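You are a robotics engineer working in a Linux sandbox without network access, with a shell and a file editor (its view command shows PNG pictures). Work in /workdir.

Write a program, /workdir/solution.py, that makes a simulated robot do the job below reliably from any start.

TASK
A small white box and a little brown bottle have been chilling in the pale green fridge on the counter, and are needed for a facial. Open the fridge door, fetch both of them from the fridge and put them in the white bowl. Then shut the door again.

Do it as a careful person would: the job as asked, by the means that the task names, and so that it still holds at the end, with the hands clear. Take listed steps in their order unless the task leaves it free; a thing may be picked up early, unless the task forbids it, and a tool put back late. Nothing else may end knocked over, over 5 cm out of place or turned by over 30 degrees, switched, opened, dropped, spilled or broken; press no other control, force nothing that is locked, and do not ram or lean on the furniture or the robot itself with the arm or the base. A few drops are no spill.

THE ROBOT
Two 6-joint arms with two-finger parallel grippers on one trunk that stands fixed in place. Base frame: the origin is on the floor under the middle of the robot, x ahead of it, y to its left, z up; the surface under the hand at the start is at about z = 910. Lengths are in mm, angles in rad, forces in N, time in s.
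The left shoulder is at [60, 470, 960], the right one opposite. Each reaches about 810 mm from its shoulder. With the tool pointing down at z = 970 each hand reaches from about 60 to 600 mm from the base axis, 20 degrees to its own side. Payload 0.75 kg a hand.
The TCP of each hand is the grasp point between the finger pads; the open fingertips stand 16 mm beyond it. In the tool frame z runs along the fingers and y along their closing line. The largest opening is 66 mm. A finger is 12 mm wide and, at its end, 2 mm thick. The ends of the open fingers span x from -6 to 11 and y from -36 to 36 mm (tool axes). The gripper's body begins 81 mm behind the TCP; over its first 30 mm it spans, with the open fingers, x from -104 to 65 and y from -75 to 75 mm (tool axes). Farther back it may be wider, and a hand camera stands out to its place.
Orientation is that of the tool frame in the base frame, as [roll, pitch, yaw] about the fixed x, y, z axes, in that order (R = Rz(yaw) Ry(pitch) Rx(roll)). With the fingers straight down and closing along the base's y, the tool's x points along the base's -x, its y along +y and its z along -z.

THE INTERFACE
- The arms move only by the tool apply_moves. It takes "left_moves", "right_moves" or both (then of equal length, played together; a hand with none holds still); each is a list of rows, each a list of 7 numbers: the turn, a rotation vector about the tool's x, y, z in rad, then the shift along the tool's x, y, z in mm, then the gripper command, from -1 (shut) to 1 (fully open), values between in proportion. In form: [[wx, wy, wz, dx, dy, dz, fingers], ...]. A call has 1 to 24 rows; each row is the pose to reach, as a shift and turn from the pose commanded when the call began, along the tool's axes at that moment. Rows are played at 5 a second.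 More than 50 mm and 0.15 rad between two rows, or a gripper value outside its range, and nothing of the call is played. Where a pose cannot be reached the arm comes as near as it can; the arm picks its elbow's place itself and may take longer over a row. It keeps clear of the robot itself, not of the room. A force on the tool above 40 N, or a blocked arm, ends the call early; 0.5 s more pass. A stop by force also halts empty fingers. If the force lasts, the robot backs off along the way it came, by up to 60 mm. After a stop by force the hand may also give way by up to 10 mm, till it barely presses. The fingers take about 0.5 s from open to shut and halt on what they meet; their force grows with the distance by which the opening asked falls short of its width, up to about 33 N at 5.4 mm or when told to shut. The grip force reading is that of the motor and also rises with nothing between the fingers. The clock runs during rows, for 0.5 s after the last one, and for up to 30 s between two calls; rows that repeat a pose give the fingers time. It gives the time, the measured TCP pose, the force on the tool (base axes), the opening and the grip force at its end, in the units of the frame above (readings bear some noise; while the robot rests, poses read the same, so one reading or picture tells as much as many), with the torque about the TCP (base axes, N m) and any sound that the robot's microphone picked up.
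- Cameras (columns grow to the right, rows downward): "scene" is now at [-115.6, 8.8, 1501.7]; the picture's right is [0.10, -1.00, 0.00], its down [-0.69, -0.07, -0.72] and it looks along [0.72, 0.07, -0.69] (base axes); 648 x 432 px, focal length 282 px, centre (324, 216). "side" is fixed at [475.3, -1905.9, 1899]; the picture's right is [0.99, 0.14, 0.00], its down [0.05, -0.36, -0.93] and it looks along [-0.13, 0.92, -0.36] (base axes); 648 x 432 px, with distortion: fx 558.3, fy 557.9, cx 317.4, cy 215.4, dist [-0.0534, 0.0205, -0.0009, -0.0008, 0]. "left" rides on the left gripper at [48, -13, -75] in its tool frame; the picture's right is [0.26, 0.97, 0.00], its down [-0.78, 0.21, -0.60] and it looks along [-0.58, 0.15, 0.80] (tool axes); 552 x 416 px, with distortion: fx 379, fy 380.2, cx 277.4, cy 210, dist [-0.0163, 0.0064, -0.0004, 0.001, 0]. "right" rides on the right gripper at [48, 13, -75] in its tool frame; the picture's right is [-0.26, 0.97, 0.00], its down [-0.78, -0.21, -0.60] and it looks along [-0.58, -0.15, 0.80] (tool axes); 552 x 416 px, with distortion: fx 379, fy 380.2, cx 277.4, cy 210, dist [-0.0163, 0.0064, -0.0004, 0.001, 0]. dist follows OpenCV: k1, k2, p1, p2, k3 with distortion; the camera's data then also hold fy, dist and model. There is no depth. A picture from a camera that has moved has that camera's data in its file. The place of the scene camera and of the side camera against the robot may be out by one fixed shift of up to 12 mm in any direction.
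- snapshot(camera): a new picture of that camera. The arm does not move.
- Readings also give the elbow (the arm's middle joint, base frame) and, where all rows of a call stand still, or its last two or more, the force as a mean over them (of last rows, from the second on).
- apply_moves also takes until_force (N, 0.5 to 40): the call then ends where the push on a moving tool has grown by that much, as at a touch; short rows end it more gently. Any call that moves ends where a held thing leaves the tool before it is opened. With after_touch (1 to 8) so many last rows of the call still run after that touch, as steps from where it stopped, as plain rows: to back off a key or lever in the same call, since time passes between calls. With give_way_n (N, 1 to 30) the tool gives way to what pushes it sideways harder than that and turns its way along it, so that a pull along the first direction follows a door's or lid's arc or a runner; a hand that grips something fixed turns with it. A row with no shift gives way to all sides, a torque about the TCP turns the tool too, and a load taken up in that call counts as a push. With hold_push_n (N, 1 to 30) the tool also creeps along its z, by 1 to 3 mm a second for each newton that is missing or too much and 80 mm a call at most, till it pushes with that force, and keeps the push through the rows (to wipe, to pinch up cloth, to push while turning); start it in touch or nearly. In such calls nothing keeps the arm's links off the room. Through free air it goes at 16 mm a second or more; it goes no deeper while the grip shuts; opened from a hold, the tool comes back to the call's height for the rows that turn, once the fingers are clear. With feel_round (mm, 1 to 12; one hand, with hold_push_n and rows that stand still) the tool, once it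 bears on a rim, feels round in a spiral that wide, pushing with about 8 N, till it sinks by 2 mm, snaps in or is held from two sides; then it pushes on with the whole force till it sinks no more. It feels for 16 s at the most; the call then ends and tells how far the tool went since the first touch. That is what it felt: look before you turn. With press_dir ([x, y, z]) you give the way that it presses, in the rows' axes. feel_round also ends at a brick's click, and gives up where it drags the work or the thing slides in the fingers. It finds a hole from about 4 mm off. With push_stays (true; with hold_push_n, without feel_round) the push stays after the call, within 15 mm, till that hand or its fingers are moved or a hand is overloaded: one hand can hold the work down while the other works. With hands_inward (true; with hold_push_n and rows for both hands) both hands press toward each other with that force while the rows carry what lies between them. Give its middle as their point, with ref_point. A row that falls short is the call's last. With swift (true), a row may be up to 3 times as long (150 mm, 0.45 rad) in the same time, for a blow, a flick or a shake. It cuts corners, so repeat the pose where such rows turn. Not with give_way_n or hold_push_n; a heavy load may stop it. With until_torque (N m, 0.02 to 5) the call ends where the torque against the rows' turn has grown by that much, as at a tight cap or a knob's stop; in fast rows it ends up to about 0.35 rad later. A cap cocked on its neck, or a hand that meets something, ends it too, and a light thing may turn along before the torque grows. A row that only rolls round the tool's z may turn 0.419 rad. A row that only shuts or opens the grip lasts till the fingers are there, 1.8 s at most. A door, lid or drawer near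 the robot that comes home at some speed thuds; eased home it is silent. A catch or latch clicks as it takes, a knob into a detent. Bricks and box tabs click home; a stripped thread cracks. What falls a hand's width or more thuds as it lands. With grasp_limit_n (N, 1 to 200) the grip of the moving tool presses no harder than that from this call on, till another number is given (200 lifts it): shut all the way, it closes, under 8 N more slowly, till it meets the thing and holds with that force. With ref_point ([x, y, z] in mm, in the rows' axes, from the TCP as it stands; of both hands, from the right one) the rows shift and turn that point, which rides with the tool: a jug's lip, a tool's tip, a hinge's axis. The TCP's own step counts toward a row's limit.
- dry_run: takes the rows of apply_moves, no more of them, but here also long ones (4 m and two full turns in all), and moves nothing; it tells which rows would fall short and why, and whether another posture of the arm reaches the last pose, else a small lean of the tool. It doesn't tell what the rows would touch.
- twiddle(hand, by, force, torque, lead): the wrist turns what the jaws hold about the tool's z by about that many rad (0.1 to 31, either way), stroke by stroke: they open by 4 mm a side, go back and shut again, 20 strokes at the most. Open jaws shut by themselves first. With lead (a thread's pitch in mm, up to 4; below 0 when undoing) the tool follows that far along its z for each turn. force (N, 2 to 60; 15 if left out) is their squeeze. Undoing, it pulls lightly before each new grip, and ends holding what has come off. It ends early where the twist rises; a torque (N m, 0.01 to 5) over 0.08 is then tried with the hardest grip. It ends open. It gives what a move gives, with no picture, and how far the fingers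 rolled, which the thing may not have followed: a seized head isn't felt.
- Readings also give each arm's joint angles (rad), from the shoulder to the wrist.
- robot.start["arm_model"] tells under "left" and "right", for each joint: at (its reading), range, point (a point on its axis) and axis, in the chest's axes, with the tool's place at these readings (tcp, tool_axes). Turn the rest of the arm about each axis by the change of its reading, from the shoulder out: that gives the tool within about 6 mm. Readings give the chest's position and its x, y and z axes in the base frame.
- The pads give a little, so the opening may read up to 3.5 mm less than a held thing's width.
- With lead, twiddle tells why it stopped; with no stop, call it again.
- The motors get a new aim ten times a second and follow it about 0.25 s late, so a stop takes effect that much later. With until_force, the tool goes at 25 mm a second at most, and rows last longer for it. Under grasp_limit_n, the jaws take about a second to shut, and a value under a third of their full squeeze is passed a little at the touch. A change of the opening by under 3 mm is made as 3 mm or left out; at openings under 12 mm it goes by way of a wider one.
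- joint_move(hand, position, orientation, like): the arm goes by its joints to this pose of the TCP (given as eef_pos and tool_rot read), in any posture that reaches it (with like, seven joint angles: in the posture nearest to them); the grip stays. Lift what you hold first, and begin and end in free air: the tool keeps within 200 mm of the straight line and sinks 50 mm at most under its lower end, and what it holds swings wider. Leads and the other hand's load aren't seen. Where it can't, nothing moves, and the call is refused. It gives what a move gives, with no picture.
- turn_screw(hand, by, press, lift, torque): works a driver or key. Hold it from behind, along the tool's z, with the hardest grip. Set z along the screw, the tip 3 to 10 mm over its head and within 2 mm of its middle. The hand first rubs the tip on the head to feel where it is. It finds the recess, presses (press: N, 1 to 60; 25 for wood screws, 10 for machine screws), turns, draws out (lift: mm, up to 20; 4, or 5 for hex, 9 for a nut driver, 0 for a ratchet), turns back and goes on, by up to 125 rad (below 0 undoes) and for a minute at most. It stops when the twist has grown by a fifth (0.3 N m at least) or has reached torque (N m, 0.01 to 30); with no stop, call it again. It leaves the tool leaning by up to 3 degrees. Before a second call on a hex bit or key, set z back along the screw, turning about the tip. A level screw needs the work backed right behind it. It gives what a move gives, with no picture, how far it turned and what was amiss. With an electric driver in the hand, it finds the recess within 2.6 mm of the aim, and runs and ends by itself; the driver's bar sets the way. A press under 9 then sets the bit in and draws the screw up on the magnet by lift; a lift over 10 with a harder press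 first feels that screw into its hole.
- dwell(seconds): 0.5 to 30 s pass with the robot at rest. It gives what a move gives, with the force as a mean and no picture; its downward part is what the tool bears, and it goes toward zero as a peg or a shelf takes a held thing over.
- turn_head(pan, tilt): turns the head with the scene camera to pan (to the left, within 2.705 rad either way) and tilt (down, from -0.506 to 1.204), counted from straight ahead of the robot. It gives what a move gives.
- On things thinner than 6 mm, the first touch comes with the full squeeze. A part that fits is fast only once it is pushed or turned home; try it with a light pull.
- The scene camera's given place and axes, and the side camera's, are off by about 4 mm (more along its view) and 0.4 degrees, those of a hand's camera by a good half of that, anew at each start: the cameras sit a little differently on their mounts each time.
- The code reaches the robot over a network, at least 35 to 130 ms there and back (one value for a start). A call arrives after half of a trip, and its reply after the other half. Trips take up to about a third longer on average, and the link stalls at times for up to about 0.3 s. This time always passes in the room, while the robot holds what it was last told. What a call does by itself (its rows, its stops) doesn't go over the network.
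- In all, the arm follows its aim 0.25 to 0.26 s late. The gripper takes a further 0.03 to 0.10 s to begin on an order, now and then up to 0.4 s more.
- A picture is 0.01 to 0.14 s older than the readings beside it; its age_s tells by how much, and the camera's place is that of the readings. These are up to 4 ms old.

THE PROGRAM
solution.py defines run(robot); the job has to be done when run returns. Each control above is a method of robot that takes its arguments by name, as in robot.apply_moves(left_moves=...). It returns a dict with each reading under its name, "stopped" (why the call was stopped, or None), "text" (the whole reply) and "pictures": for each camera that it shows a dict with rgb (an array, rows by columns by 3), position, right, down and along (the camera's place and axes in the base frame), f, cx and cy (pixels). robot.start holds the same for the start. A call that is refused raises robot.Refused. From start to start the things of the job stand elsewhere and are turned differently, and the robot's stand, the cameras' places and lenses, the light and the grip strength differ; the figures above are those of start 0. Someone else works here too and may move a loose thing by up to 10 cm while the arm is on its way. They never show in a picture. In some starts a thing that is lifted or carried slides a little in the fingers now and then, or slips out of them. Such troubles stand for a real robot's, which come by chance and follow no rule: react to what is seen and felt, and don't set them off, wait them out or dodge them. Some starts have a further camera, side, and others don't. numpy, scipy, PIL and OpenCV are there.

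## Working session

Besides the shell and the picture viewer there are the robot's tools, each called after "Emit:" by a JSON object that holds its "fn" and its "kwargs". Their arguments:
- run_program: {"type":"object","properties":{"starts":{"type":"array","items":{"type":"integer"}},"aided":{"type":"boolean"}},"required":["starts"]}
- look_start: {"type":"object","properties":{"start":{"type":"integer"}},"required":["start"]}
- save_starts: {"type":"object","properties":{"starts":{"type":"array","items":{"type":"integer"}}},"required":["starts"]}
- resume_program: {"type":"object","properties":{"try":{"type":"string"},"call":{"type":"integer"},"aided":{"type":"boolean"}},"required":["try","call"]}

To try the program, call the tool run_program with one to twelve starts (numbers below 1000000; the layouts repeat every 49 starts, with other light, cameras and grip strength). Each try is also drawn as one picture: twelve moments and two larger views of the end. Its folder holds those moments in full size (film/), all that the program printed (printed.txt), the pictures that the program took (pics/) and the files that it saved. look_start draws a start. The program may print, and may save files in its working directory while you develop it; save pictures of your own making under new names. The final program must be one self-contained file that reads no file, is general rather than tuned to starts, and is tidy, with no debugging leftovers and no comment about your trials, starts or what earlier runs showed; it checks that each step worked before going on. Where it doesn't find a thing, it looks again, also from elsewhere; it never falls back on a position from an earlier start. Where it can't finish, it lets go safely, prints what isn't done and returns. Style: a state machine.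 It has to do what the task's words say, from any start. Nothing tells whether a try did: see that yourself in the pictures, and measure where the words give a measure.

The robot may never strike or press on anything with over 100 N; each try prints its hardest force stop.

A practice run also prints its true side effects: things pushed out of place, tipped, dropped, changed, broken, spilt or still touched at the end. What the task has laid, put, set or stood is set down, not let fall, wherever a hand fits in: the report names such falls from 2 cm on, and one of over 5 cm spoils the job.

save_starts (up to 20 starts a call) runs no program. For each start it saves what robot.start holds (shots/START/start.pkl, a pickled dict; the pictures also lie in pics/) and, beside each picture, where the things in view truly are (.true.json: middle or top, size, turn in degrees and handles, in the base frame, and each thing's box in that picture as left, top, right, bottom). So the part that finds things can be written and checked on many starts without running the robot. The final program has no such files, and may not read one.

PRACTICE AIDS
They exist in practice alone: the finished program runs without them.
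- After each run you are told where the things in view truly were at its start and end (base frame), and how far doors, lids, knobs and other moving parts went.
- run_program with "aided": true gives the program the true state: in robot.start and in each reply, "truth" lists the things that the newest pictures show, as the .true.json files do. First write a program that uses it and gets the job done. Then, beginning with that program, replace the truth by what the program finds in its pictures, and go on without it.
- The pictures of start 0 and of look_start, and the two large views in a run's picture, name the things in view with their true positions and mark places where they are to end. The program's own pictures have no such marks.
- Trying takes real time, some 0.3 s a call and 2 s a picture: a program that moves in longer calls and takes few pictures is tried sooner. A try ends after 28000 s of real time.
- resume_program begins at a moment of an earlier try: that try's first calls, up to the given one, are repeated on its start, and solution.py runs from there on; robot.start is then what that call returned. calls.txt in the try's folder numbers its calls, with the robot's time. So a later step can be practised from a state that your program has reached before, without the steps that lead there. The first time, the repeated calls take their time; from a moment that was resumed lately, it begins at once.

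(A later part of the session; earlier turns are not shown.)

```bash
cd /workdir && sed -n 420,885p src/d_job.py
```

```text
    def wanted(self):
        return [item for item in self.items if self.fetching and not item.in_bowl and self.tries[item.name] < 7]

    def filled(self):
        return any(item.in_bowl for item in self.items)

    def holding(self):
        return self.item is not None and self.left.opening == 0 and self.item.is_held(self.left.width)

    def room(self, pos, rot, item):
        """How far the left hand at this pose stays from everything but the item and what it rests on."""
        fingers = Pose(pos, rot).at(finger_points(item.opening))
        fingers[:, 2] += 14 * item.lying * (fingers[:, 2] < item.pose.pos[2] + 5)
        points = np.r_[fingers, Pose(pos, rot).at(HAND_BODY)]
        local = self.fridge.local(points)
        gaps = [gap_to_block(local, *block) for block in FRIDGE_BLOCKS]
        gaps += [gap_to_block(door_pose(self.fridge, self.angle).local(points), (0, 0, 0), (26, 267, 310)),
                 gap_to_column(self.bowl.local(points), BOWL_RADIUS, 0, BOWL_HEIGHT), points[:, 2].min() - COUNTER]
        gaps += [gap_to_column(other.pose.local(points), other.radius, -other.half_height, other.half_height)
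                 for other in self.items if other is not item and other.pose]
        return min(gaps)

    def plan_grip(self, item):
        """The best way to take the item: its merit, the margin it leaves, and the fingers' way round it, lean and roll about it."""
        def rated(around, lean, roll):
            pos, rot = item.grip_pose(item.pose, around, lean, roll)
            offsets = (0,) if item.inside else (0, -rot[:, 2] * 40, UP * 120)
            reach = min(self.left.leeway(pos + self.item_shift + offset, rot) for offset in offsets)
            if reach < -10:
                return -100, -100
            room = min(self.room(pos - rot[:, 2] * back, rot, item) + back / 20 for back in (0, 20, 40, 70))
            margin = min(reach, 16, room if item.inside else room - 8)
            over_counter = BOWL_FLOOR + item.half_height + item.grip_height + (HAND_BODY @ tool(0, lean, 180)[2]).min()
            cramped = 1.5 * max(0, 3 - margin) + 0.4 * max(0, 22 - over_counter)
            return margin - cramped - item.misfit(around) - 0.03 * abs(lean - 20) - 0.3 * abs(roll), margin

        sides = [around for around in range(-180, 180, 5) if item.misfit(around) < 99]
        leans = np.r_[np.arange(7.5, 35, 2.5), np.arange(35, 76, 5)]
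        return max((*rated(*way), *way) for way in grid(sides, leans, item.rolls if item.lying else [0]))

    def bowl_hems_in(self, item):
        """Whether the item is close beside the bowl, on the fridge's side, and the bowl is empty and can yield."""
        apart = flat(self.bowl.pos - item.pose.pos)
        beside = not item.inside and 0.5 * np.linalg.norm(apart) < apart @ self.fridge.rot[:, 1] < 150
        return beside and not self.filled() and not self.tries['make_room'] and self.bowl_in_way() > -90

    def over_bowl(self, lean):
        """The hand's axes over the bowl, and the level way in which its fingers point."""
        heading = bearing(self.bowl.pos - self.left.shoulder) + 25
        return tool(heading, lean, 180), spin(heading)[:, 0]

    def spot_bowl(self, view):
        """Learn from the left hand's picture where the bowl is in that hand's readings, and how the hand is askew."""
        arm, rim = self.left, self.bowl.moved(UP * BOWL_HEIGHT)
        seen, share = find_near(view, RIM, rim.moved(self.bowl_shift), 45)
        if share > 0.6:
            self.bowl_shift, self.askew = arm.pos + (seen.pos - arm.pos) @ seen.rot - rim.pos, seen.rot
        log('   spot_bowl', self.bowl_shift, Rotation.from_matrix(seen.rot).as_rotvec() * 57.3, 'q%.2f' % share)
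        return seen if share > 0.6 else None

    def look_at(self, target, pitch, distance):
        arm = self.left
        rot = tool(bearing(target - arm.shoulder) + 25, pitch, 180)
        arm.move(arm.vantage(target + self.bowl_shift, rot, distance), rot, step=45, opening=WIDE, rest=1)
        return arm.look()

    def sight_item(self, view, guess, inside, reach, headings=(0, -12, 12)):
        """The item's pose in a picture from the left hand, and the share of its outline that agrees."""
        item, lying = self.item, guess.lean > 45
        model = item.model(inside, lying, unit(guess.pos - view.pos) @ guess.rot[:, 2] > 0.5)
        return find_near(view, model, guess, reach, headings if lying else (0,), 10 if lying or item.hull is CARTON else 0.1)

    def sight_bowl(self):
        """Look into the bowl with the empty hand. Gives the picture and the rim's pose in it."""
        arm = self.left
        rot, ahead = self.over_bowl(25)
        for back, up in ((45, 160), (70, 200), (20, 240)):
            arm.move(self.bowl.pos + self.bowl_shift - ahead * back + UP * up, rot, step=40, opening=WIDE, rest=1)
            self.see_bowl(self.overview())
            view = arm.look()
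            rim = self.spot_bowl(view)
            if rim:
                return view, rim
        raise Trouble("the hand's camera doesn't show the bowl")

    def slide_bowl(self, way, distance):
        """Slide the bowl with the shut fingers: from within while it is empty, else from outside. Leaves off if it is moved meanwhile."""
        arm, origin = self.left, self.bowl.pos
        rot = tool(bearing(way) % 180 - 90, 85)
        arm.park()
        for height in (230, 290):
            arm.move(arm.vantage(origin + UP * BOWL_HEIGHT, rot, height), rot, step=45, opening=WIDE, rest=1)
            if self.spot_bowl(arm.look()):
                break
        else:
            raise Trouble("the hand's camera doesn't show the bowl")
        start = origin + self.bowl_shift + UP * BOWL_HEIGHT + way * (-92 if self.filled() else 42)
        arm.follow([(start + UP * 100, rot), (start + UP * 35, rot)], opening=0, rest=1)
        if self.see_bowl(self.overview()) and np.linalg.norm(self.bowl.pos - origin) < 12:
            arm.move(start, step=20, rest=1)
            arm.settle()
            arm.lead = arm.lead + UP * 8
            rest = distance
            for _ in range(4):
                arm.move(arm.goal + way * rest, step=6, rest=1)
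                seen = self.see_bowl(self.overview())
                rest = distance - (self.bowl.pos - origin) @ way
                if not (seen and 2.5 < rest < 35):
                    break
            went = self.bowl.pos - origin
            pushed = way * np.clip(went @ way, 0, distance)
            self.bowl_slid = self.bowl_slid + (went if np.linalg.norm(went - pushed) < 30 else pushed)
            log('   bowl slid', self.bowl_slid)
        arm.follow([(arm.goal - way * 15, rot), (arm.goal - way * 15 + UP * 120, rot)], step=25)
        arm.park()
        if not any(self.see_bowl(view) for view in self.overviews()):
            raise Trouble("I can't see the bowl")

    def bowl_holds(self, item):
        view, rim = self.sight_bowl()
        colours = view.colour[view.silhouette(rim.at(RIM[0][1] * (0.94, 0.94, 1))) > view.hidden]
        r, g, b = (colours - np.median(colours, axis=0)).T
        log('   marks', item.name, item.has_colour(b - r, r - g).sum())
        return item.has_colour(b - r, r - g).sum() > 150

    def carry(self, poses, step):
        """Like following the poses, but on after a slide in the fingers, or a stop by the friction that a stretched arm reads as force."""
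        arm = self.left
        for pose in poses:
            for _ in range(12 if arm.stretch(arm.pos, arm.rot) > 570 else 3):
                arrived = arm.try_follow([pose], step=step)
                if not self.item.is_held(arm.width):
                    raise Trouble(f'the {self.item.name} slipped out of the fingers')
                if arrived:
                    break
            else:
                raise Trouble(f'the left arm was held up: {arm.stopped or "out of reach"}')

    def see_held(self, view):
        """The held item's pose in the hand's axes; it may have slid or swung in the fingers."""
        arm, item, (around, lean) = self.left, self.item, self.plan
        hand, upright = Pose(arm.pos, arm.rot), arm.rot @ tool(0, lean, 180).T
        model = [(name, part - UP * item.grip_height) for name, part in item.in_hand]
        turns = [arm.rot @ tool(0, lean + a, 180).T @ spin(b) for a in sorted(span(70, 7), key=abs) if -25 < lean + a < 95
                 for b in item.headings_in_hand(arm.width, around)]
        between_pads = hand.at(grid(np.arange(-18, 28, 3), span(3, 3), np.arange(-18, 28, 3)))
        seen, share = best_fit(view, model, between_pads, turns, 9, 4, (4, 4, 4))
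        log('   held', arm.rot.T @ (seen.pos - arm.pos), Rotation.from_matrix(upright.T @ seen.rot).as_euler('zyx', degrees=True), 'q%.2f' % share)
        if share < 0.38:
            seen = Pose(arm.pos - arm.rot[:, 2] * item.depth, upright)
        view.hide(seen.at(item.hull - UP * item.grip_height), 12)
        return Pose(hand.local(seen.at(-UP * item.grip_height)), arm.rot.T @ seen.rot)

    def plan_rest(self, held, offset):
        """How to rest the held item this far beyond the bowl's middle, as upright as the hand has room for.

        Gives the fingers' lean, the hand's place and the item's pose, both from the bowl's foot.
        """
        item, plans = self.item, []
        hand = np.r_[finger_points(self.left.width), HAND_BODY]
        for lean in np.arange(13, 80, 1.5):
            rot, ahead = self.over_bowl(lean)
            rot = self.askew.T @ rot
            pose = Pose(vec(0, 0, 0), rot @ held.rot)
            pose = pose.moved(ahead * offset * np.clip(1.3 - pose.lean / 30, 0, 1))
            pose = pose.moved(-UP * height_over_bowl(pose.at(item.hull)))
            pos = pose.pos - rot @ held.pos
            plans.append((min(height_over_bowl(Pose(pos, rot).at(hand)), 6) - 0.2 * pose.lean, lean, pos, pose))
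        log('   rest', *[(round(p[0], 1), p[1], p[2], round(p[3].lean)) for p in [max(plans, key=lambda plan: plan[0])]])
        return max(plans, key=lambda plan: plan[0])[1:]

    def withdraw(self):
        """Back the left hand out the way it came, and up."""
        arm = self.left
        if arm.pos[2] < WAITING[0][2] - 40:
            back = arm.goal - arm.goal_rot[:, 2] * 90
            if np.hypot(*arm.wrist(back, arm.goal_rot)[:2]) < 170:
                back = arm.goal
            arm.try_follow([(back + UP * 15, arm.goal_rot), (flat(back) + UP * max(back[2] + 15, COUNTER + 230), arm.goal_rot)])
        if np.linalg.norm(arm.pos - WAITING[0]) > 150:
            arm.try_follow([((arm.goal + WAITING[0] * 2) / 3, arm.goal_rot)], step=45)
        arm.travel(*WAITING)

    # -- states

    def survey(self):
        self.left.park()
        self.right.park()
        self.robot.turn_head(pan=HEAD_POSES[0][0], tilt=HEAD_POSES[0][1])
        for view in self.overviews():
            rough, _, _ = find_on_counter(view, SHUT_FRIDGE, Pose(vec(670, -50, COUNTER)), 260, 0)
            fridge, share, score = find_on_counter(view, SHUT_FRIDGE, rough, 28, 20)
            log('   fridge', fridge.pos, round(fridge.yaw, 1), 'q%.2f s%.2f' % (share, score))
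            if share > 0.35 and self.see_bowl(view, 300):
                self.fridge = fridge
                self.left.travel(*WAITING)
                self.sight_bowl()
                self.left.shift = self.item_shift = self.bowl_shift
                self.withdraw()
                return 'clear_way'
        raise Trouble("I can't see the fridge and the bowl")

    def clear_way(self):
        """Slide the bowl out of the door's sweep, no farther than is needed."""
        for _ in range(5):
            log('   lack %.1f' % self.bowl_in_way())
            if self.bowl_in_way() <= (1 if self.door_is_shut else 8):
                return 'open_door' if self.wanted() else 'shut_door'
            self.slide_bowl(unit(flat(self.bowl.pos - self.fridge.at(HINGE))), self.bowl_in_way() + 3)
        raise Trouble("the bowl stays in the door's way")

    def open_door(self):
        """The left hand draws the door off its catch; the right one swings it wide and stays by the handle."""
        self.pulling = True
        if self.angle < 6:
            self.angle = 0.0
            self.take_handle(self.left)
            self.unlatch(self.left)
        self.door_is_shut = False
        if self.bowl_in_way() > 8:
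            raise Trouble("the bowl is in the door's way")
        if self.angle < HANDOVER - 10:
            self.take_handle(self.left)
            self.swing(self.left, HANDOVER)
            self.leave_handle()
            self.see_door()
            if self.angle < HANDOVER - 10:
                raise Trouble('the door has not come along')
            return 'clear_way'
        if self.angle < DOOR_OPEN - 12:
            self.take_handle(self.right)
            self.swing(self.right, DOOR_OPEN)
            self.right.grip(26)
        return 'find_item'

    def find_item(self):
        self.left.grip(max(self.left.opening, self.item.opening) if self.item else WIDE)
        self.withdraw()
        view = next((view for view in self.overviews() if self.see_bowl(view) and self.see_cabinet(view)), None)
        if not view:
            raise Trouble("I can't see the bowl and the open fridge")
        self.before = self.before or view
        if self.bowl_in_way() > 8 and not self.filled() and self.tries['bowl'] < 2:
            self.tries['bowl'] += 1
            return 'clear_way'
        wanted = self.wanted()
        if not wanted:
            return 'give_up' if any(item.astray for item in self.items) else 'clear_way'
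        for item in wanted:
            self.see_in_fridge(view, item)
        item = self.item = wanted[0]
        self.tries[item.name] += 1
        return 'pick' if item.pose else 'search'

    def search(self):
        """Look for an item that isn't standing in the fridge: in the bowl, from the head, then from close by."""
        item = self.item
        if item.way_out and self.bowl_holds(item):
            item.in_bowl = True
            return 'find_item'
        self.withdraw()
        view = self.overview()
        view.hide_unchanged(self.before)
        leads = self.see_anywhere(view, item, 1.5)
        front = self.fridge.at((-260, 20, 0))
        for target, pitch in ((self.fridge.at((-130, 0, FRIDGE_FLOOR)), 15), (front, 35), ((front + self.bowl.pos) / 2, 35), (self.bowl.pos, 35)):
            leads = leads or self.see_anywhere(self.look_at(target, pitch, 340), item, 5, self.bowl_shift)
        if not leads:
            item.false_leads.clear()
            raise Trouble(f"I can't find the {item.name}")
        if len(leads) > 1:
            view = self.look_at(leads[0][1].pos, 25, 320)
            leads = [(merit + self.sight_item(view, pose.moved(self.bowl_shift), inside, 50)[1], pose, inside) for merit, pose, inside in leads]
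            log('   votes', [(round(m, 2), p.pos, round(p.lean), i) for m, p, i in leads])
        _, item.pose, item.inside = max(leads, key=lambda lead: lead[0])
        self.withdraw()
        return 'pick'

    def pick(self):
        arm, item = self.left, self.item
        merit, margin, around, lean, roll = self.plan_grip(item)
        self.plan = around, lean
        guess = item.pose.moved(self.item_shift)
        pos, rot = item.grip_pose(guess, around, lean, roll)
        log('   plan', item.name, 'merit %.1f' % merit, around, lean, roll, 'room %.0f' % self.room(pos - self.item_shift, rot, item), 'stretch %.0f' % arm.stretch(pos, rot))
        if margin < -6 and self.bowl_hems_in(item):
            return 'make_room'
        item.false_leads.append(item.pose)
        if margin < -12:
            raise Trouble(f'the hand has no room to take the {item.name}')
        if np.abs(arm.joints(pos, rot) - arm.angles)[6] > 1.2:
            arm.travel(WAITING[0] + vec(60, -60, -40), rot)
        lookout = pos - rot[:, 2] * 100 + rot[:, 0] * 20 * item.lying
        arm.follow([(pos - rot[:, 2] * 130 + UP * 30, rot), (lookout, rot)], step=45, opening=WIDE, rest=1)
        for reach, back, opening in ((45, 55, WIDE), (15, 25, item.opening), (10, 0, item.opening)):
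            arm.settle()
            guess, share = self.sight_item(arm.look(), guess, item.inside, reach)
            log('   item', guess.pos - item.pose.pos, Rotation.from_matrix(guess.rot @ item.pose.rot.T).as_rotvec() * 57.3, 'q%.2f' % share)
            if share < item.least_share():
                raise Trouble(f"the {item.name} isn't where it seemed to be")
            pos, turned = item.grip_pose(guess, around, lean, roll)
            rot = turned if item.lying else rot
            arm.move(pos - rot[:, 2] * back, rot, step=20, opening=opening, rest=1)
        item.false_leads.clear()
        if not item.lying:
            arm.settle()
            self.item_shift = guess.pos - item.pose.pos
        arm.grip(0, grasp_limit_n=item.squeeze)
        if not item.is_held(arm.width):
            raise Trouble(f'the fingers missed the {item.name}')
        steps = ((0, 0), (30, 3), (42, 25), (70, 100)) if item.inside else ((0, 0), (30, 3), (120, 15))
        item.way_out = [(pos + UP * up - flat(rot[:, 2]) * back, rot) for up, back in steps]
        self.lifted = False
        return 'lift'

    def make_room(self):
        """Slide the bowl a little along the counter, away from an item that has fallen beside it."""
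        self.tries['make_room'] += 1
        self.slide_bowl(self.fridge.rot[:, 1], 40)
        return 'find_item'

    def lift(self):
        if not self.lifted:
            self.carry(self.item.way_out[1:2], 15)
            self.left.settle(20, 1)
            self.lifted = True
        self.carry(self.item.way_out[2:], 15)
        return 'place'

    def place(self):
        """Stand the first item in the bowl's far half and the second in its near half."""
        arm, item = self.left, self.item
        first = not self.filled()
        clearance = UP * (80 if first else 115)
        if item.lying or not item.inside or self.tries['place']:
            self.withdraw()
        rot, ahead = self.over_bowl(self.plan[1])
        back = np.clip(self.fridge.local(self.bowl.pos)[0] - COUNTER_EDGE - 25, 40, 110)
        hover = self.bowl.pos + self.bowl_shift - ahead * back + UP * (item.half_height + item.grip_height) + clearance
        self.carry([(flat(arm.goal) + UP * hover[2], arm.goal_rot), (hover, rot)], 35)
        for _ in range(5):
            if not any(self.see_bowl(view) for view in self.overviews()):
                raise Trouble("I can't see the bowl")
            view = arm.look(False)
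            held = self.see_held(view)
            view.hide_fingers(arm.pos, arm.rot, arm.width)
            if item.hull is FLASK:
                self.spot_bowl(view)
            lean, pos, at_rest = self.plan_rest(held, (38 - item.radius) * (1 if first else -1))
            rot, ahead = self.over_bowl(lean)
            target = self.bowl.pos + self.bowl_shift + pos
            if np.linalg.norm(flat(target - arm.goal)) < 20:
                break
            self.carry([(target - ahead * 8 + clearance, rot)], 25)
        else:
            raise Trouble("the bowl doesn't stay put")
        self.carry([(target - ahead * 3 + UP * 22, rot)], 15)
        arm.settle()
        if np.linalg.norm(arm.pos - arm.goal) > 20:
            self.carry([(target + clearance, rot)], 25)
            raise Trouble("the hand doesn't get to the bowl")
        self.carry([(target - UP * 3, rot)], 6)
        arm.grip(arm.width + 16)
        arm.move(arm.goal - rot[:, 2] * 35 + UP * 25, step=15)
        item.pose, item.inside = at_rest.moved(self.bowl.pos), False
        item.in_bowl = self.bowl_holds(item)
        if not item.in_bowl:
            raise Trouble(f"I don't see the {item.name} in the bowl")
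        return 'find_item'

    def put_back(self):
        """Set the item down where it was taken."""
        way_in = self.item.way_out[::-1]
        self.withdraw()
        self.left.travel(WAITING[0] + vec(60, -60, -40), way_in[0][1])
        self.carry(way_in, 15)
        return 'find_item'

    def shut_door(self):
        """The right hand shuts the door; where the shut door is far for it, the left one does the last part."""
        self.left.park()
        arm, self.pulling = self.right, False
        if arm.stretch(self.handle(0).pos, tool(20, 20)) > 562:
            if self.angle > HANDOVER + 8:
                self.take_handle(arm)
                self.swing(arm, HANDOVER)
                self.leave_handle()
                self.see_door()
            arm = self.left
        arm.heard_click = False
        self.take_handle(arm)
        self.swing(arm, min(self.angle, 6))
        self.press_home(arm)
        self.leave_handle()
        self.see_door()
        log('   shut? click', arm.heard_click, 'angle %.1f' % self.angle)
        self.door_is_shut = arm.heard_click and self.angle < 6
        if not self.door_is_shut:
            self.tries['shut_door'] += 1
            raise Trouble('the door has not clicked shut')
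        return 'return_bowl'

    def return_bowl(self):
        """Slide the bowl back if it had to go far for the door."""
        for _ in range(4):
            distance = np.linalg.norm(self.bowl_slid)
            if distance > OUT_OF_PLACE:
                self.slide_bowl(-self.bowl_slid / distance, distance - 20)
        return 'finish'

    def regain_door(self):
        self.leave_handle()
        self.left.park()
        self.right.park()
        self.see_door()
        return 'return_bowl' if self.angle < 1.5 and not self.wanted() else 'clear_way'

    def give_up(self):
        arm = self.left
        self.leave_handle()
        if self.holding():
            arm.try_follow([(flat(arm.pos) + UP * (COUNTER + 10), arm.rot)], step=10, until_force=25)
            arm.grip(self.item.opening)
            self.withdraw()
        arm.park()
        self.right.park()
        return 'finish'

    def finish(self):
        undone = [f'the {item.name} is not in the bowl' for item in self.items if not item.in_bowl]
        if not self.door_is_shut:
            undone.append('the door may not be shut')
        if np.linalg.norm(self.bowl_slid) > OUT_OF_PLACE:
            undone.append('the bowl is not back in its place')
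        print('Not done: ' + '; '.join(undone) if undone else 'Both are in the bowl and the door is shut.')
        return None

    def after_trouble(self, state):
        """The state to go on with after this one has failed."""
        self.tries[state] += 1
        again = self.tries[state] < 4
        if state == 'give_up':
            return 'finish'
        if state == 'survey':
            return 'survey' if self.tries[state] < 2 else 'give_up'
        if state in ('lift', 'place', 'put_back') and self.holding():
            return state if again else 'give_up' if state == 'put_back' else 'put_back'
        if state in ('search', 'pick', 'make_room', 'lift', 'place', 'put_back'):
            return 'find_item'
        if not again and self.wanted():
            self.fetching = False
            return 'regain_door'
        return 'regain_door' if again else 'give_up'


def run(robot):
    job = Job(robot)
    state = 'survey'
    while state:
        log('== ' + state)
        try:
            state = getattr(job, state)()
        except (Trouble, robot.Refused) as trouble:
            print(f'{state}: {trouble}')
            log('!! %s: %s' % (state, trouble))
            state = job.after_trouble(state)
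```

```bash
cd /workdir && cat src/b_vision.py src/c_arm.py
```

```text
class Pose:
    def __init__(self, pos, rot=LEVEL):
        self.pos, self.rot = np.array(pos, float), rot

    def at(self, points):
        return self.pos + np.asarray(points, float) @ self.rot.T

    def local(self, points):
        return (np.asarray(points, float) - self.pos) @ self.rot

    def moved(self, by):
        return Pose(self.pos + by, self.rot)

    @property
    def yaw(self):
        return bearing(self.rot[:, 0])

    @property
    def lean(self):
        return np.degrees(np.arccos(np.clip(self.rot[2, 2], -1, 1)))


# ---------------------------------------------------------------- what the things look like
# A model is a list of convex parts, each with the colour map in which it stands out. The fridge
# and the bowl have their origin at their foot, the door at its hinge, the rest in their middle.

HINGE = vec(-170, -132, 0)
BAR = vec(-28, 242, 155)
DOOR_SWEEP = 268.5
FRIDGE_FLOOR, COUNTER_EDGE = 48.0, -370.0
SHUT_FRIDGE = [('mint', rounded((-170, -135, 15), (140, 135, 310), 10))]
CABINET = [('mint', rounded((-144, -135, 15), (136, 135, 310), 10)),
           ('shade', cuboid((-143, -110, 62), (-142, 110, 294)))]
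DOOR = [('mint', rounded((0, -3, 15), (26, 267, 310), 10))]
HANDLE_BY_COLOUR = [('steel', lathe([(2, -55), (4, -53), (4.9, -50), (4.9, 50), (4, 53), (2, 55)], 16)),
                    ('mint', DOOR[0][1] - BAR)]
HANDLE_BY_CONTRAST = [('odd', tube([(0, 0, -47), (0, 0, 47)], 5.5)),
                      *(('odd', tube([(3.3, 0, 52.6 * end), (11, 0, 56 * end), (25, 0, 56 * end)], 5.5)) for end in (-1, 1))]

BOWL_RADIUS, BOWL_HEIGHT, BOWL_FLOOR = 70.0, 56.0, 7.0
BOWL = [('pale', lathe([(70, 56), (70, 54), (63, 30), (52, 12), (42, 1)], 36))]
RIM = [('pale', BOWL[0][1] - UP * BOWL_HEIGHT)]

ARCH = [(-16, 12.5 * np.cos(a), 18 + 12.5 * np.sin(a)) for a in np.linspace(0, np.pi, 13)]
LABEL = np.array(ARCH + [(-16, -12.5, -16), (-16, 12.5, -16)])
CARTON = cuboid((-16, -17.5, -52.5), (16, 17.5, 52.5))
LID = cuboid((-16, -17.5, 52), (16, 17.5, 52.5))
FLASK = lathe([(14.5, -46.5), (14.5, 2.5), (8.4, 27.5), (4, 46.5)])
BOTTLE = [('amber', lathe([(14.5, -1.5), (14.5, 2.5), (13.3, 7.5), (10.8, 11.2), (8, 13)])),
          ('gold', lathe([(8.4, 13), (8.4, 27.5)])),
          ('black', lathe([(5.2, 28), (5.2, 43.5), (3, 46.5)]))]
BOTTLE_FROM_FOOT = [('amber', lathe([(14, -46.5), (14.5, -41)])),
                    ('odd', lathe([(14, -46.5), (14.5, -45), (14.5, 2.5), (13.3, 7.5), (10.8, 11.2), (8, 13)]))]


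def door_pose(fridge, angle):
    return Pose(fridge.at(HINGE), fridge.rot @ spin(angle))


# ---------------------------------------------------------------- vision

class View:
    """A picture with its camera, and colour maps that hardly depend on brightness and colour cast."""

    def __init__(self, picture):
        self.pos = np.array(picture['position'], float)
        u, _, vt = np.linalg.svd(np.array([picture['right'], picture['down'], picture['along']], float))
        self.axes = u @ vt
        self.focal = vec(picture['f'], picture.get('fy') or picture['f'])
        self.centre = vec(picture['cx'], picture['cy'])
        self.dist = np.zeros(5) if picture.get('dist') is None else np.array(picture['dist'], float)
        rgb = np.asarray(picture['rgb'], np.float32)
        self.hidden = np.zeros(rgb.shape[:2], np.uint8)
        self.colour = np.log(cv2.GaussianBlur(rgb, (0, 0), 0.6) + 12)
        r, g, b = np.moveaxis(self.colour, -1, 0)
        light = (r + g + b) / 3
        bright = light >= np.percentile(light, 60)
        light, cool, red = (m - np.median(m[bright]) for m in (light, b - r, r - g))
        green = -red - 0.25 * cool
        self.maps = {'mint': np.clip(green, -0.06, 0.1) * 10 + np.clip(cool, -0.3, 0.15) * 2,
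                     'shade': np.clip(-light, -0.1, 0.8) * 2.5,
                     'steel': -np.clip(green, -0.1, 0.1) * 7 - np.clip(cool, -0.5, 0.15) * 1.5 + np.clip(-light - 0.15, 0, 0.6),
                     'pale': np.clip(cool, -0.4, 0.3) * 4,
                     'paper': np.clip(light, -1.5, 0.1) * 1.2 + np.clip(cool, -0.4, 0.3) * 3,
                     'blue': np.clip(cool, 0, 0.6) * 2.2,
                     'amber': np.clip(red, 0, 0.6) * 1.6 + np.clip(-light, 0, 1.2) * 0.4,
                     'gold': np.clip(-cool - 1.6 * red, 0, 0.6) * 2,
                     'black': np.clip(-light - np.clip(-cool, 0, 2), 0, 1.6) * 1.2,
                     'white': light * 2.5 + np.clip(red, -0.1, 0.06) * 8,
                     'odd': self.oddness()}

    def oddness(self):
        """How much each pixel differs from its wider surroundings. Where these are glaring white, a faint difference counts for more."""
        small = cv2.resize(self.colour, None, fx=0.25, fy=0.25, interpolation=cv2.INTER_AREA)
        usual = cv2.medianBlur(np.clip((small - 2.5) * 80, 0, 255).astype(np.uint8), 21).astype(np.float32) / 80 + 2.5
        usual = cv2.resize(usual, self.colour.shape[1::-1])
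        change = self.colour - usual
        light = change.mean(2, keepdims=True)
        gain = np.interp(np.exp(usual.min(2)) - 12, (240, 251), (1, 5)).astype(np.float32)
        return np.clip(gain * (2 * np.abs(light[..., 0]) + 10 * np.linalg.norm(change - light, axis=2)), 0, 1)

    def project(self, points):
        q = (np.asarray(points, float) - self.pos) @ self.axes.T
        n = q[..., :2] / np.maximum(q[..., 2:], 5)
        r2 = np.minimum((n ** 2).sum(-1, keepdims=True), 2)
        return n * (1 + r2 * (self.dist[0] + r2 * self.dist[1])) * self.focal + self.centre - 0.5

    def ray(self, pixel):
        n = (np.asarray(pixel, float) + 0.5 - self.centre) / self.focal
        n = n / (1 + (n @ n) * (self.dist[0] + (n @ n) * self.dist[1]))
        return unit(np.append(n, 1) @ self.axes)

    def silhouette(self, points, margin=0):
        mask = np.zeros_like(self.hidden)
        hull = cv2.convexHull(np.clip(self.project(points), -5000, 5000).astype(np.int32))
        cv2.fillConvexPoly(mask, hull, 1)
        return cv2.polylines(mask, [hull], True, 1, 2 * margin + 1)

    def hide(self, points, margin=3):
        self.hidden |= self.silhouette(points, margin)

    def hide_fingers(self, pos, rot, width):
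        edges_of_finger = ((8, 0, 17), (8, 3, 17), (25, 0, -30), (20, 22, -34), (27, 0, -52), (24, 28, -52))
        for side in (-1, 1):
            self.hide(Pose(pos, rot).at([(a * x, side * (width / 2 + 1 + y), z) for x, y, z in edges_of_finger for a in (-1, 1)]))

    def hide_black(self, points):
        """Hide what is large and black within the outline of these points."""
        dark = (self.maps['black'] > 0.6) * self.silhouette(points)
        self.hidden |= cv2.dilate(cv2.morphologyEx(dark, cv2.MORPH_OPEN, np.ones((5, 5), np.uint8)), np.ones((9, 9), np.uint8))

    def hide_unchanged(self, earlier):
        change = cv2.GaussianBlur(self.colour - earlier.colour, (0, 0), 1.0)
        change = np.abs(change - np.median(change, axis=(0, 1))).max(2) > 0.14
        self.hidden |= 1 - cv2.dilate(change.astype(np.uint8), np.ones((9, 9), np.uint8))

    def copy(self):
        twin = copy.copy(self)
        twin.hidden = self.hidden.copy()
        return twin

    def shows(self, points):
        columns, rows = np.rint(self.project(points)).astype(int).T
        height, width = self.hidden.shape
        return np.pad(self.hidden, 1, constant_values=1)[np.clip(rows, -1, height) + 1, np.clip(columns, -1, width) + 1] == 0


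def sample(image, pixels, outside=0):
    uv = np.asarray(pixels, np.float32)
    return cv2.remap(image, uv[..., 0], uv[..., 1], cv2.INTER_LINEAR, borderMode=cv2.BORDER_CONSTANT, borderValue=outside)


def outline(view, part, pose, spacing=3.0):
    """Points of a convex part along its outline in the picture, with the outline's outward normals."""
    uv = view.project(pose.at(part)).astype(np.float32)
    i = cv2.convexHull(uv, returnPoints=False)[:, 0]
    j = np.roll(i, -1)
    edge = uv[j] - uv[i]
    length = np.linalg.norm(edge, axis=1) + 1e-9
    ends = np.r_[0, np.cumsum(length)]
    n = int(np.clip(ends[-1] / spacing, 12, 1000 / spacing))
    along = (np.arange(n) + 0.5) * ends[-1] / n
    k = np.searchsorted(ends, along) - 1
    f = ((along - ends[k]) / length[k])[:, None]
    return part[i[k]] * (1 - f) + part[j[k]] * f, np.c_[edge[k, 1], -edge[k, 0]] / length[k, None]


def search(view, model, spots, turns=(LEVEL,), gap=2.5, spacing=8.0):
    """The pose among these whose outlines have the most contrast, and that contrast."""
    best, score = None, -np.inf
    maps = {name: np.where(view.hidden > 0, np.nan, cv2.GaussianBlur(view.maps[name], (0, 0), gap / 2)).astype(np.float32)
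            for name, _ in model}
    tiles = (spots - spots.min(0)) // 130 @ (1, 100, 10000)
    for some in (spots[tiles == tile] for tile in np.unique(tiles)):
        for rot in turns:
            total = 0
            for name, part in model:
                points, normals = outline(view, part, Pose(some.mean(0), rot), spacing)
                uv = view.project(some[:, None] + points @ rot.T)
                step = sample(maps[name], uv - gap * normals, np.nan) - sample(maps[name], uv + gap * normals, np.nan)
                seen = np.isfinite(step)
                total = total + np.where(seen, np.clip(step, -0.4, 0.7), 0).sum(1) / (0.6 * seen.sum(1) + 0.4 * len(points)) / len(model)
            if total.max() > score:
                best, score = Pose(some[total.argmax()], rot), total.max()
    return best, score


def edges(view, model, pose, reach):
    """For points on the model's outlines: normal, nearest edge in the picture, its strength, and whether it is in view."""
    found = []
    offsets = np.arange(-reach - 1.5, reach + 1.6, 0.5)
    for name, part in model:
        points, normals = outline(view, part, pose)
        uv = view.project(pose.at(points))
        lines = uv[:, None] + offsets[:, None] * normals[:, None]
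        covered = sample(view.hidden, lines, 1)
        slope = -5 * gaussian_filter1d(sample(view.maps[name], lines), 1.6, axis=1, order=1, mode='nearest')
        slope[cv2.dilate(covered, np.ones((1, 7), np.uint8)) > 0] = 0
        k = np.clip((slope * np.exp(-0.5 * (offsets / reach) ** 2)).argmax(1), 1, len(offsets) - 2)
        a, b, c = (slope[np.arange(len(k)), k + d] for d in (-1, 0, 1))
        peak = offsets[k] + 0.5 * np.clip(0.5 * (a - c) / np.minimum(a - 2 * b + c, -1e-6), -1, 1)
        seen = covered[:, len(offsets) // 2] == 0
        found.append((points, normals, uv + peak[:, None] * normals, np.clip(b / 0.35, 0, 1) * seen, seen))
    return [np.concatenate(column) for column in zip(*found)]


def fit(view, model, guess, slack, twist, reaches=(9, 6, 4, 3, 2.5)):
    """Pull the model's outlines onto the picture's edges. Gives the pose and the share of the outline that agrees.

    slack (mm) and twist (degrees) tell how far the pose may plausibly be from the guess, along and about x, y and z.
    """
    spread = np.r_[slack, np.radians(twist)]
    change = np.zeros(6)

    def changed(x):
        return Pose(guess.pos + x[:3], Rotation.from_rotvec(x[3:]).as_matrix() @ guess.rot)

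    def misses(x):
        return ((view.project(changed(x).at(points)) - targets) * normals).sum(1)

    for reach in reaches:
        points, normals, targets, strength, seen = edges(view, model, changed(change), reach)
        for _ in range(3):
            miss = misses(change)
            slopes = np.stack([(misses(change + step) - miss) / step.sum() for step in np.diag([0.1] * 3 + [1e-3] * 3)], 1)
            weight = strength / (1 + (miss / max(0.8, reach / 3)) ** 2) / max(1.5, reach / 3) ** 2
            change = change - np.linalg.solve(slopes.T @ (weight[:, None] * slopes) + np.diag(spread ** -2),
                                              slopes.T @ (weight * miss) + change / spread ** 2)
    agrees = (strength > 0.4) & (abs(misses(change)) < 1.5)
    return changed(change), agrees.sum() / max(seen.sum(), 0.5 * len(seen))


def find_on_counter(view, model, guess, reach, twist):
    """Find a large thing that stands on the counter, within reach and twist of where it is expected."""
    for step, turn_step in ((7, 5), (3, 2)):
        spots = guess.pos + grid(span(reach, step), span(reach, step), [0])
        guess, score = search(view, model, spots, [spin(a) @ guess.rot for a in span(twist, turn_step)], spacing=6)
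        reach, twist = min(reach, 12), min(twist, 4)
    pose, share = fit(view, model, guess, (12, 12, 0.7), (0.2, 0.2, 3 if twist else 0.1), (5, 4, 3, 2.5))
    return Pose(flat(pose.pos) + UP * COUNTER, spin(pose.yaw)), share, score


def find_handle(view, guess, depth, reach, from_side):
    """The handle's pose, and how plainly it shows, where 1 is plain enough. From the front its colour tells best, except in glare."""
    ahead = unit(flat(guess.pos - view.pos))
    spots = guess.pos + grid(span(depth, 8), span(reach, 2), span(36, 4)) @ np.array([ahead, np.cross(UP, ahead), UP])
    for model, enough in ((HANDLE_BY_COLOUR, 0.45), (HANDLE_BY_CONTRAST, 0.65))[from_side:]:
        rough, _ = search(view, model, spots, [turn(ahead, a) @ guess.rot for a in span(9, 3)], gap=4)
        pose, share = fit(view, model, rough, (10, 10, 10), (3, 3, 3))
        if share > enough:
            break
    return pose, share / enough


def best_fit(view, model, spots, turns, gap, slack, twist):
    """Search and fit with each of the turns in order, till one agrees well."""
    best, share = None, -1
    for rot in turns:
        rough, _ = search(view, model, spots, [rot], gap, 2 * gap)
        pose, agreement = fit(view, model, rough, (slack,) * 3, twist, (1.6 * gap, 1.2 * gap, gap, 4, 3, 2.5))
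        if agreement > share:
            best, share = pose, agreement
        if share > 0.85:
            break
    return best, share


def find_near(view, model, guess, reach, headings=(0,), twist=0.1):
    """Find a small thing in a hand camera's picture, within reach of where it is expected. The hand may be askew."""
    sight = guess.pos - view.pos
    ahead = unit(sight)
    step = np.linalg.norm(sight) / 75
    offsets = grid(span(reach * 2 / 3, 10), span(reach, step), span(reach, step))
    across = unit(np.cross(view.axes[1], ahead))
    spots = guess.pos + offsets @ np.array([ahead, across, np.cross(ahead, across)])
    tilts = [LEVEL] + [turn(spin(a)[:, 0], 7) for a in range(0, 360, 60)]
    return best_fit(view, model, spots, [tilt @ spin(a) @ guess.rot for tilt in tilts for a in headings], 5, 10, (5, 5, twist))

# ---------------------------------------------------------------- arms

UPPER_ARM, FOREARM, HAND = np.hypot(60, 300), 300.0, 200.0
CRANK = np.arctan2(60, 300)
FULL_STRETCH = 604.0
WIDE = 66.0
SAG = vec(0, 0, 4)
CAMERA, SIGHT = vec(48, -13, -75), vec(-0.58, 0.15, 0.8)


class Trouble(Exception):
    """A step did not work; the text tells how."""


class Arm:
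    """One arm. Its poses are in its own readings: the head camera's frame plus `shift`.

    `goal` is where the hand should be, and `aim`, which is the goal plus `lead`, is what the motors are told.
    """

    def __init__(self, robot, side):
        self.robot, self.side = robot, side
        self.sign = 1 if side == 'left' else -1
        self.shoulder = vec(60, 470 * self.sign, 960)
        self.home = vec(260, 450 * self.sign, 1200), tool(0, 75)
        self.lead, self.shift, self.opening = SAG, vec(0, 0, 0), WIDE
        self.heard_click = False
        self.read(robot.start)
        self.stay()

    def read(self, reply):
        self.pos = np.array(reply[self.side + '_eef_pos'], float)
        self.rot = Rotation.from_euler('xyz', reply[self.side + '_tool_rot']).as_matrix()
        self.force = np.array(reply[self.side + '_contact_force'], float)
        self.elbow = np.array(reply[self.side + '_elbow'], float)
        self.angles = np.array(reply[self.side + '_joint angles'], float)
        self.width = reply[self.side + '_grip_width']
        self.stopped = reply.get('stopped')
        self.fell_short = 'out of reach' in reply.get('text', '')
        self.heard_click |= any('heard' in line and 'click' in line for line in reply.get('text', '').splitlines())

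    def stay(self):
        """After a stop the robot aims at where the hand is."""
        self.aim, self.goal, self.goal_rot = self.pos.copy(), self.pos - self.lead, self.rot.copy()

    def links(self):
        """Convex lumps that the arm stays within."""
        ends = ((self.shoulder, 100), (self.elbow, 80), (self.pos - self.rot[:, 2] * HAND, 70),
                (self.pos - self.rot[:, 2] * 90, 130), (self.pos, 60))
        balls = [rounded(middle - radius, middle + radius, radius) for middle, radius in ends]
        return [np.r_[a, b] for a, b in zip(balls, balls[1:])]

    def wrist(self, pos, rot):
        return pos - rot[:, 2] * HAND - self.shoulder

    def stretch(self, pos, rot):
        return np.linalg.norm(self.wrist(pos, rot))

    def joints(self, pos, rot):
        """Joint angles (rad) with the elbow up and the wrist bent the usual way."""
        w = self.wrist(pos, rot)
        bend = np.arccos(np.clip((w @ w - UPPER_ARM ** 2 - FOREARM ** 2) / (2 * UPPER_ARM * FOREARM), -1, 1))
        lean = np.arctan2(np.hypot(w[0], w[1]), w[2]) - np.arctan2(FOREARM * np.sin(bend), UPPER_ARM + FOREARM * np.cos(bend))
        m = (spin(bearing(w)) @ turn((0, 1, 0), np.degrees(lean + bend))).T @ rot
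        s = -self.sign
        return vec(s * np.radians(bearing(w)), lean - CRANK, 0, bend + CRANK, s * np.arctan2(m[1, 2], m[0, 2]),
                   np.arccos(np.clip(m[2, 2], -1, 1)), s * np.arctan2(m[2, 1], -m[2, 0]))

    def pose_at(self, q):
        """The inverse of `joints`."""
        s = -self.sign
        upper, lower = (Rotation.from_euler('ZY', (s * q[0], lean)) for lean in (q[1] + CRANK, q[1] + q[3]))
        rot = (lower * Rotation.from_euler('ZYZ', (s * q[4], q[5], s * q[6]))).as_matrix()
        return self.shoulder + upper.apply(UP * UPPER_ARM) + lower.apply(UP * FOREARM) + rot[:, 2] * HAND, rot

    def leeway(self, pos, rot):
        """How far the pose is from the ends of the arm's reach and joints, and from a straight wrist, roughly in mm."""
        q = self.joints(pos, rot)
        return min(0.6 * (600 - self.stretch(pos, rot)), 60 * (q[5] - 0.3), 60 * (2.15 - q[5]), 120 * (3.02 - abs(q[6])))

    def within_reach(self, pos, rot):
        w = self.wrist(pos, rot)
        return pos - unit(w) * max(0, np.linalg.norm(w) - FULL_STRETCH)

    def swivelled(self, pos, rot, degrees):
        """The pose after a turn of the whole arm about its shoulder."""
        return self.shoulder + spin(degrees) @ (pos - self.shoulder), spin(degrees) @ rot

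    def try_follow(self, poses, step=30, opening=None, rest=0, **options):
        """Go through the poses in straight lines. False if the robot stopped on the way, or could not get near the last."""
        if opening is not None:
            self.opening = min(opening, WIDE)
        path, pos0, rot0 = [], self.aim, self.goal_rot
        for pos, rot in poses:
            pos = self.within_reach(pos + self.lead, rot)
            swing = Rotation.from_matrix(rot0.T @ rot).as_rotvec()
            n = int(max(np.linalg.norm(pos - pos0) / step, np.linalg.norm(swing) / 0.12)) + 1
            path += [(pos0 + (pos - pos0) * f, rot0 @ Rotation.from_rotvec(swing * f).as_matrix())
                     for f in np.arange(1, n + 1) / n]
            pos0, rot0 = pos, rot
        path += path[-1:] * rest
        self.goal = np.array(poses[-1][0], float)
        while path:
            part, path = path[:24], path[24:]
            axes = self.goal_rot.T
            rows = [[*Rotation.from_matrix(axes @ rot).as_rotvec().tolist(), *(axes @ (pos - self.aim)).tolist(),
                     float(self.opening / WIDE * 2 - 1)] for pos, rot in part]
            self.read(self.robot.apply_moves(**{self.side + '_moves': rows}, **options))
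            if self.stopped:
                self.stay()
                return False
            if self.fell_short:
                self.aim, self.goal_rot = self.pos + SAG, self.rot.copy()
                return np.linalg.norm(self.pos - self.goal) < 25
            self.aim, self.goal_rot = part[-1]
        return True

    def follow(self, poses, **options):
        self.try_follow(poses, **options)
        if self.stopped:
            raise Trouble(f'the {self.side} arm was stopped: {self.stopped}')

    def move(self, pos, rot=None, **options):
        self.follow([(pos, self.goal_rot if rot is None else rot)], **options)

    def settle(self, tolerance=2.5, tries=2):
        """In free air, aim past the goal by as much as the soft joints fall short of it."""
        for _ in range(tries):
            miss = self.within_reach(self.goal, self.goal_rot) - self.pos
            if np.linalg.norm(miss) < tolerance:
                break
            self.lead = np.clip(self.lead + 0.8 * miss, (-9, -9, -8), (9, 9, 18))
            self.try_follow([(self.goal, self.goal_rot)], rest=1)

    def relax(self):
        """Stop pushing sideways."""
        self.lead = UP * self.lead[2]
        self.try_follow([(flat(self.pos) + UP * self.goal[2], self.goal_rot)], step=12, rest=1)

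    def grip(self, opening, **options):
        self.try_follow([(self.goal, self.goal_rot)], opening=opening, rest=1, **options)

    def travel(self, pos, rot, **options):
        """Go to a pose through free air; by the joints where the wrist has far to turn."""
        self.lead = SAG
        if np.abs(self.joints(pos, rot) - self.angles)[4:].max() < 1.2:
            self.move(pos, rot, step=45, **options)
        if np.linalg.norm(self.pos - pos) > 35 or np.trace(self.rot.T @ rot) < 2.9:
            try:
                self.joint_move(pos, rot)
            except self.robot.Refused:
                self.follow([self.pose_at(q) for q in np.linspace(self.joints(self.pos, self.rot), self.joints(pos, rot), 12)], step=45)

    def joint_move(self, pos, rot):
        self.read(self.robot.joint_move(hand=self.side, position=(pos + self.lead).tolist(), like=self.joints(pos, rot).tolist(),
                                        orientation=Rotation.from_matrix(rot).as_euler('xyz').tolist()))
        if self.stopped:
            self.stay()
            raise Trouble(f'the {self.side} arm was stopped: {self.stopped}')
        self.aim, self.goal, self.goal_rot = pos + self.lead, pos.copy(), rot

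    def park(self):
        self.travel(*self.home, opening=WIDE)

    def vantage(self, target, rot, distance):
        """Where the hand has to be for its camera to face the target from that far."""
        return target - rot @ ((CAMERA + SIGHT * distance) * (1, self.sign, 1))

    def look(self, past_fingers=True):
        view = View(self.robot.snapshot(camera=self.side)['pictures'][self.side])
        if past_fingers:
            view.hide_fingers(self.pos, self.rot, self.width)
        return view
```

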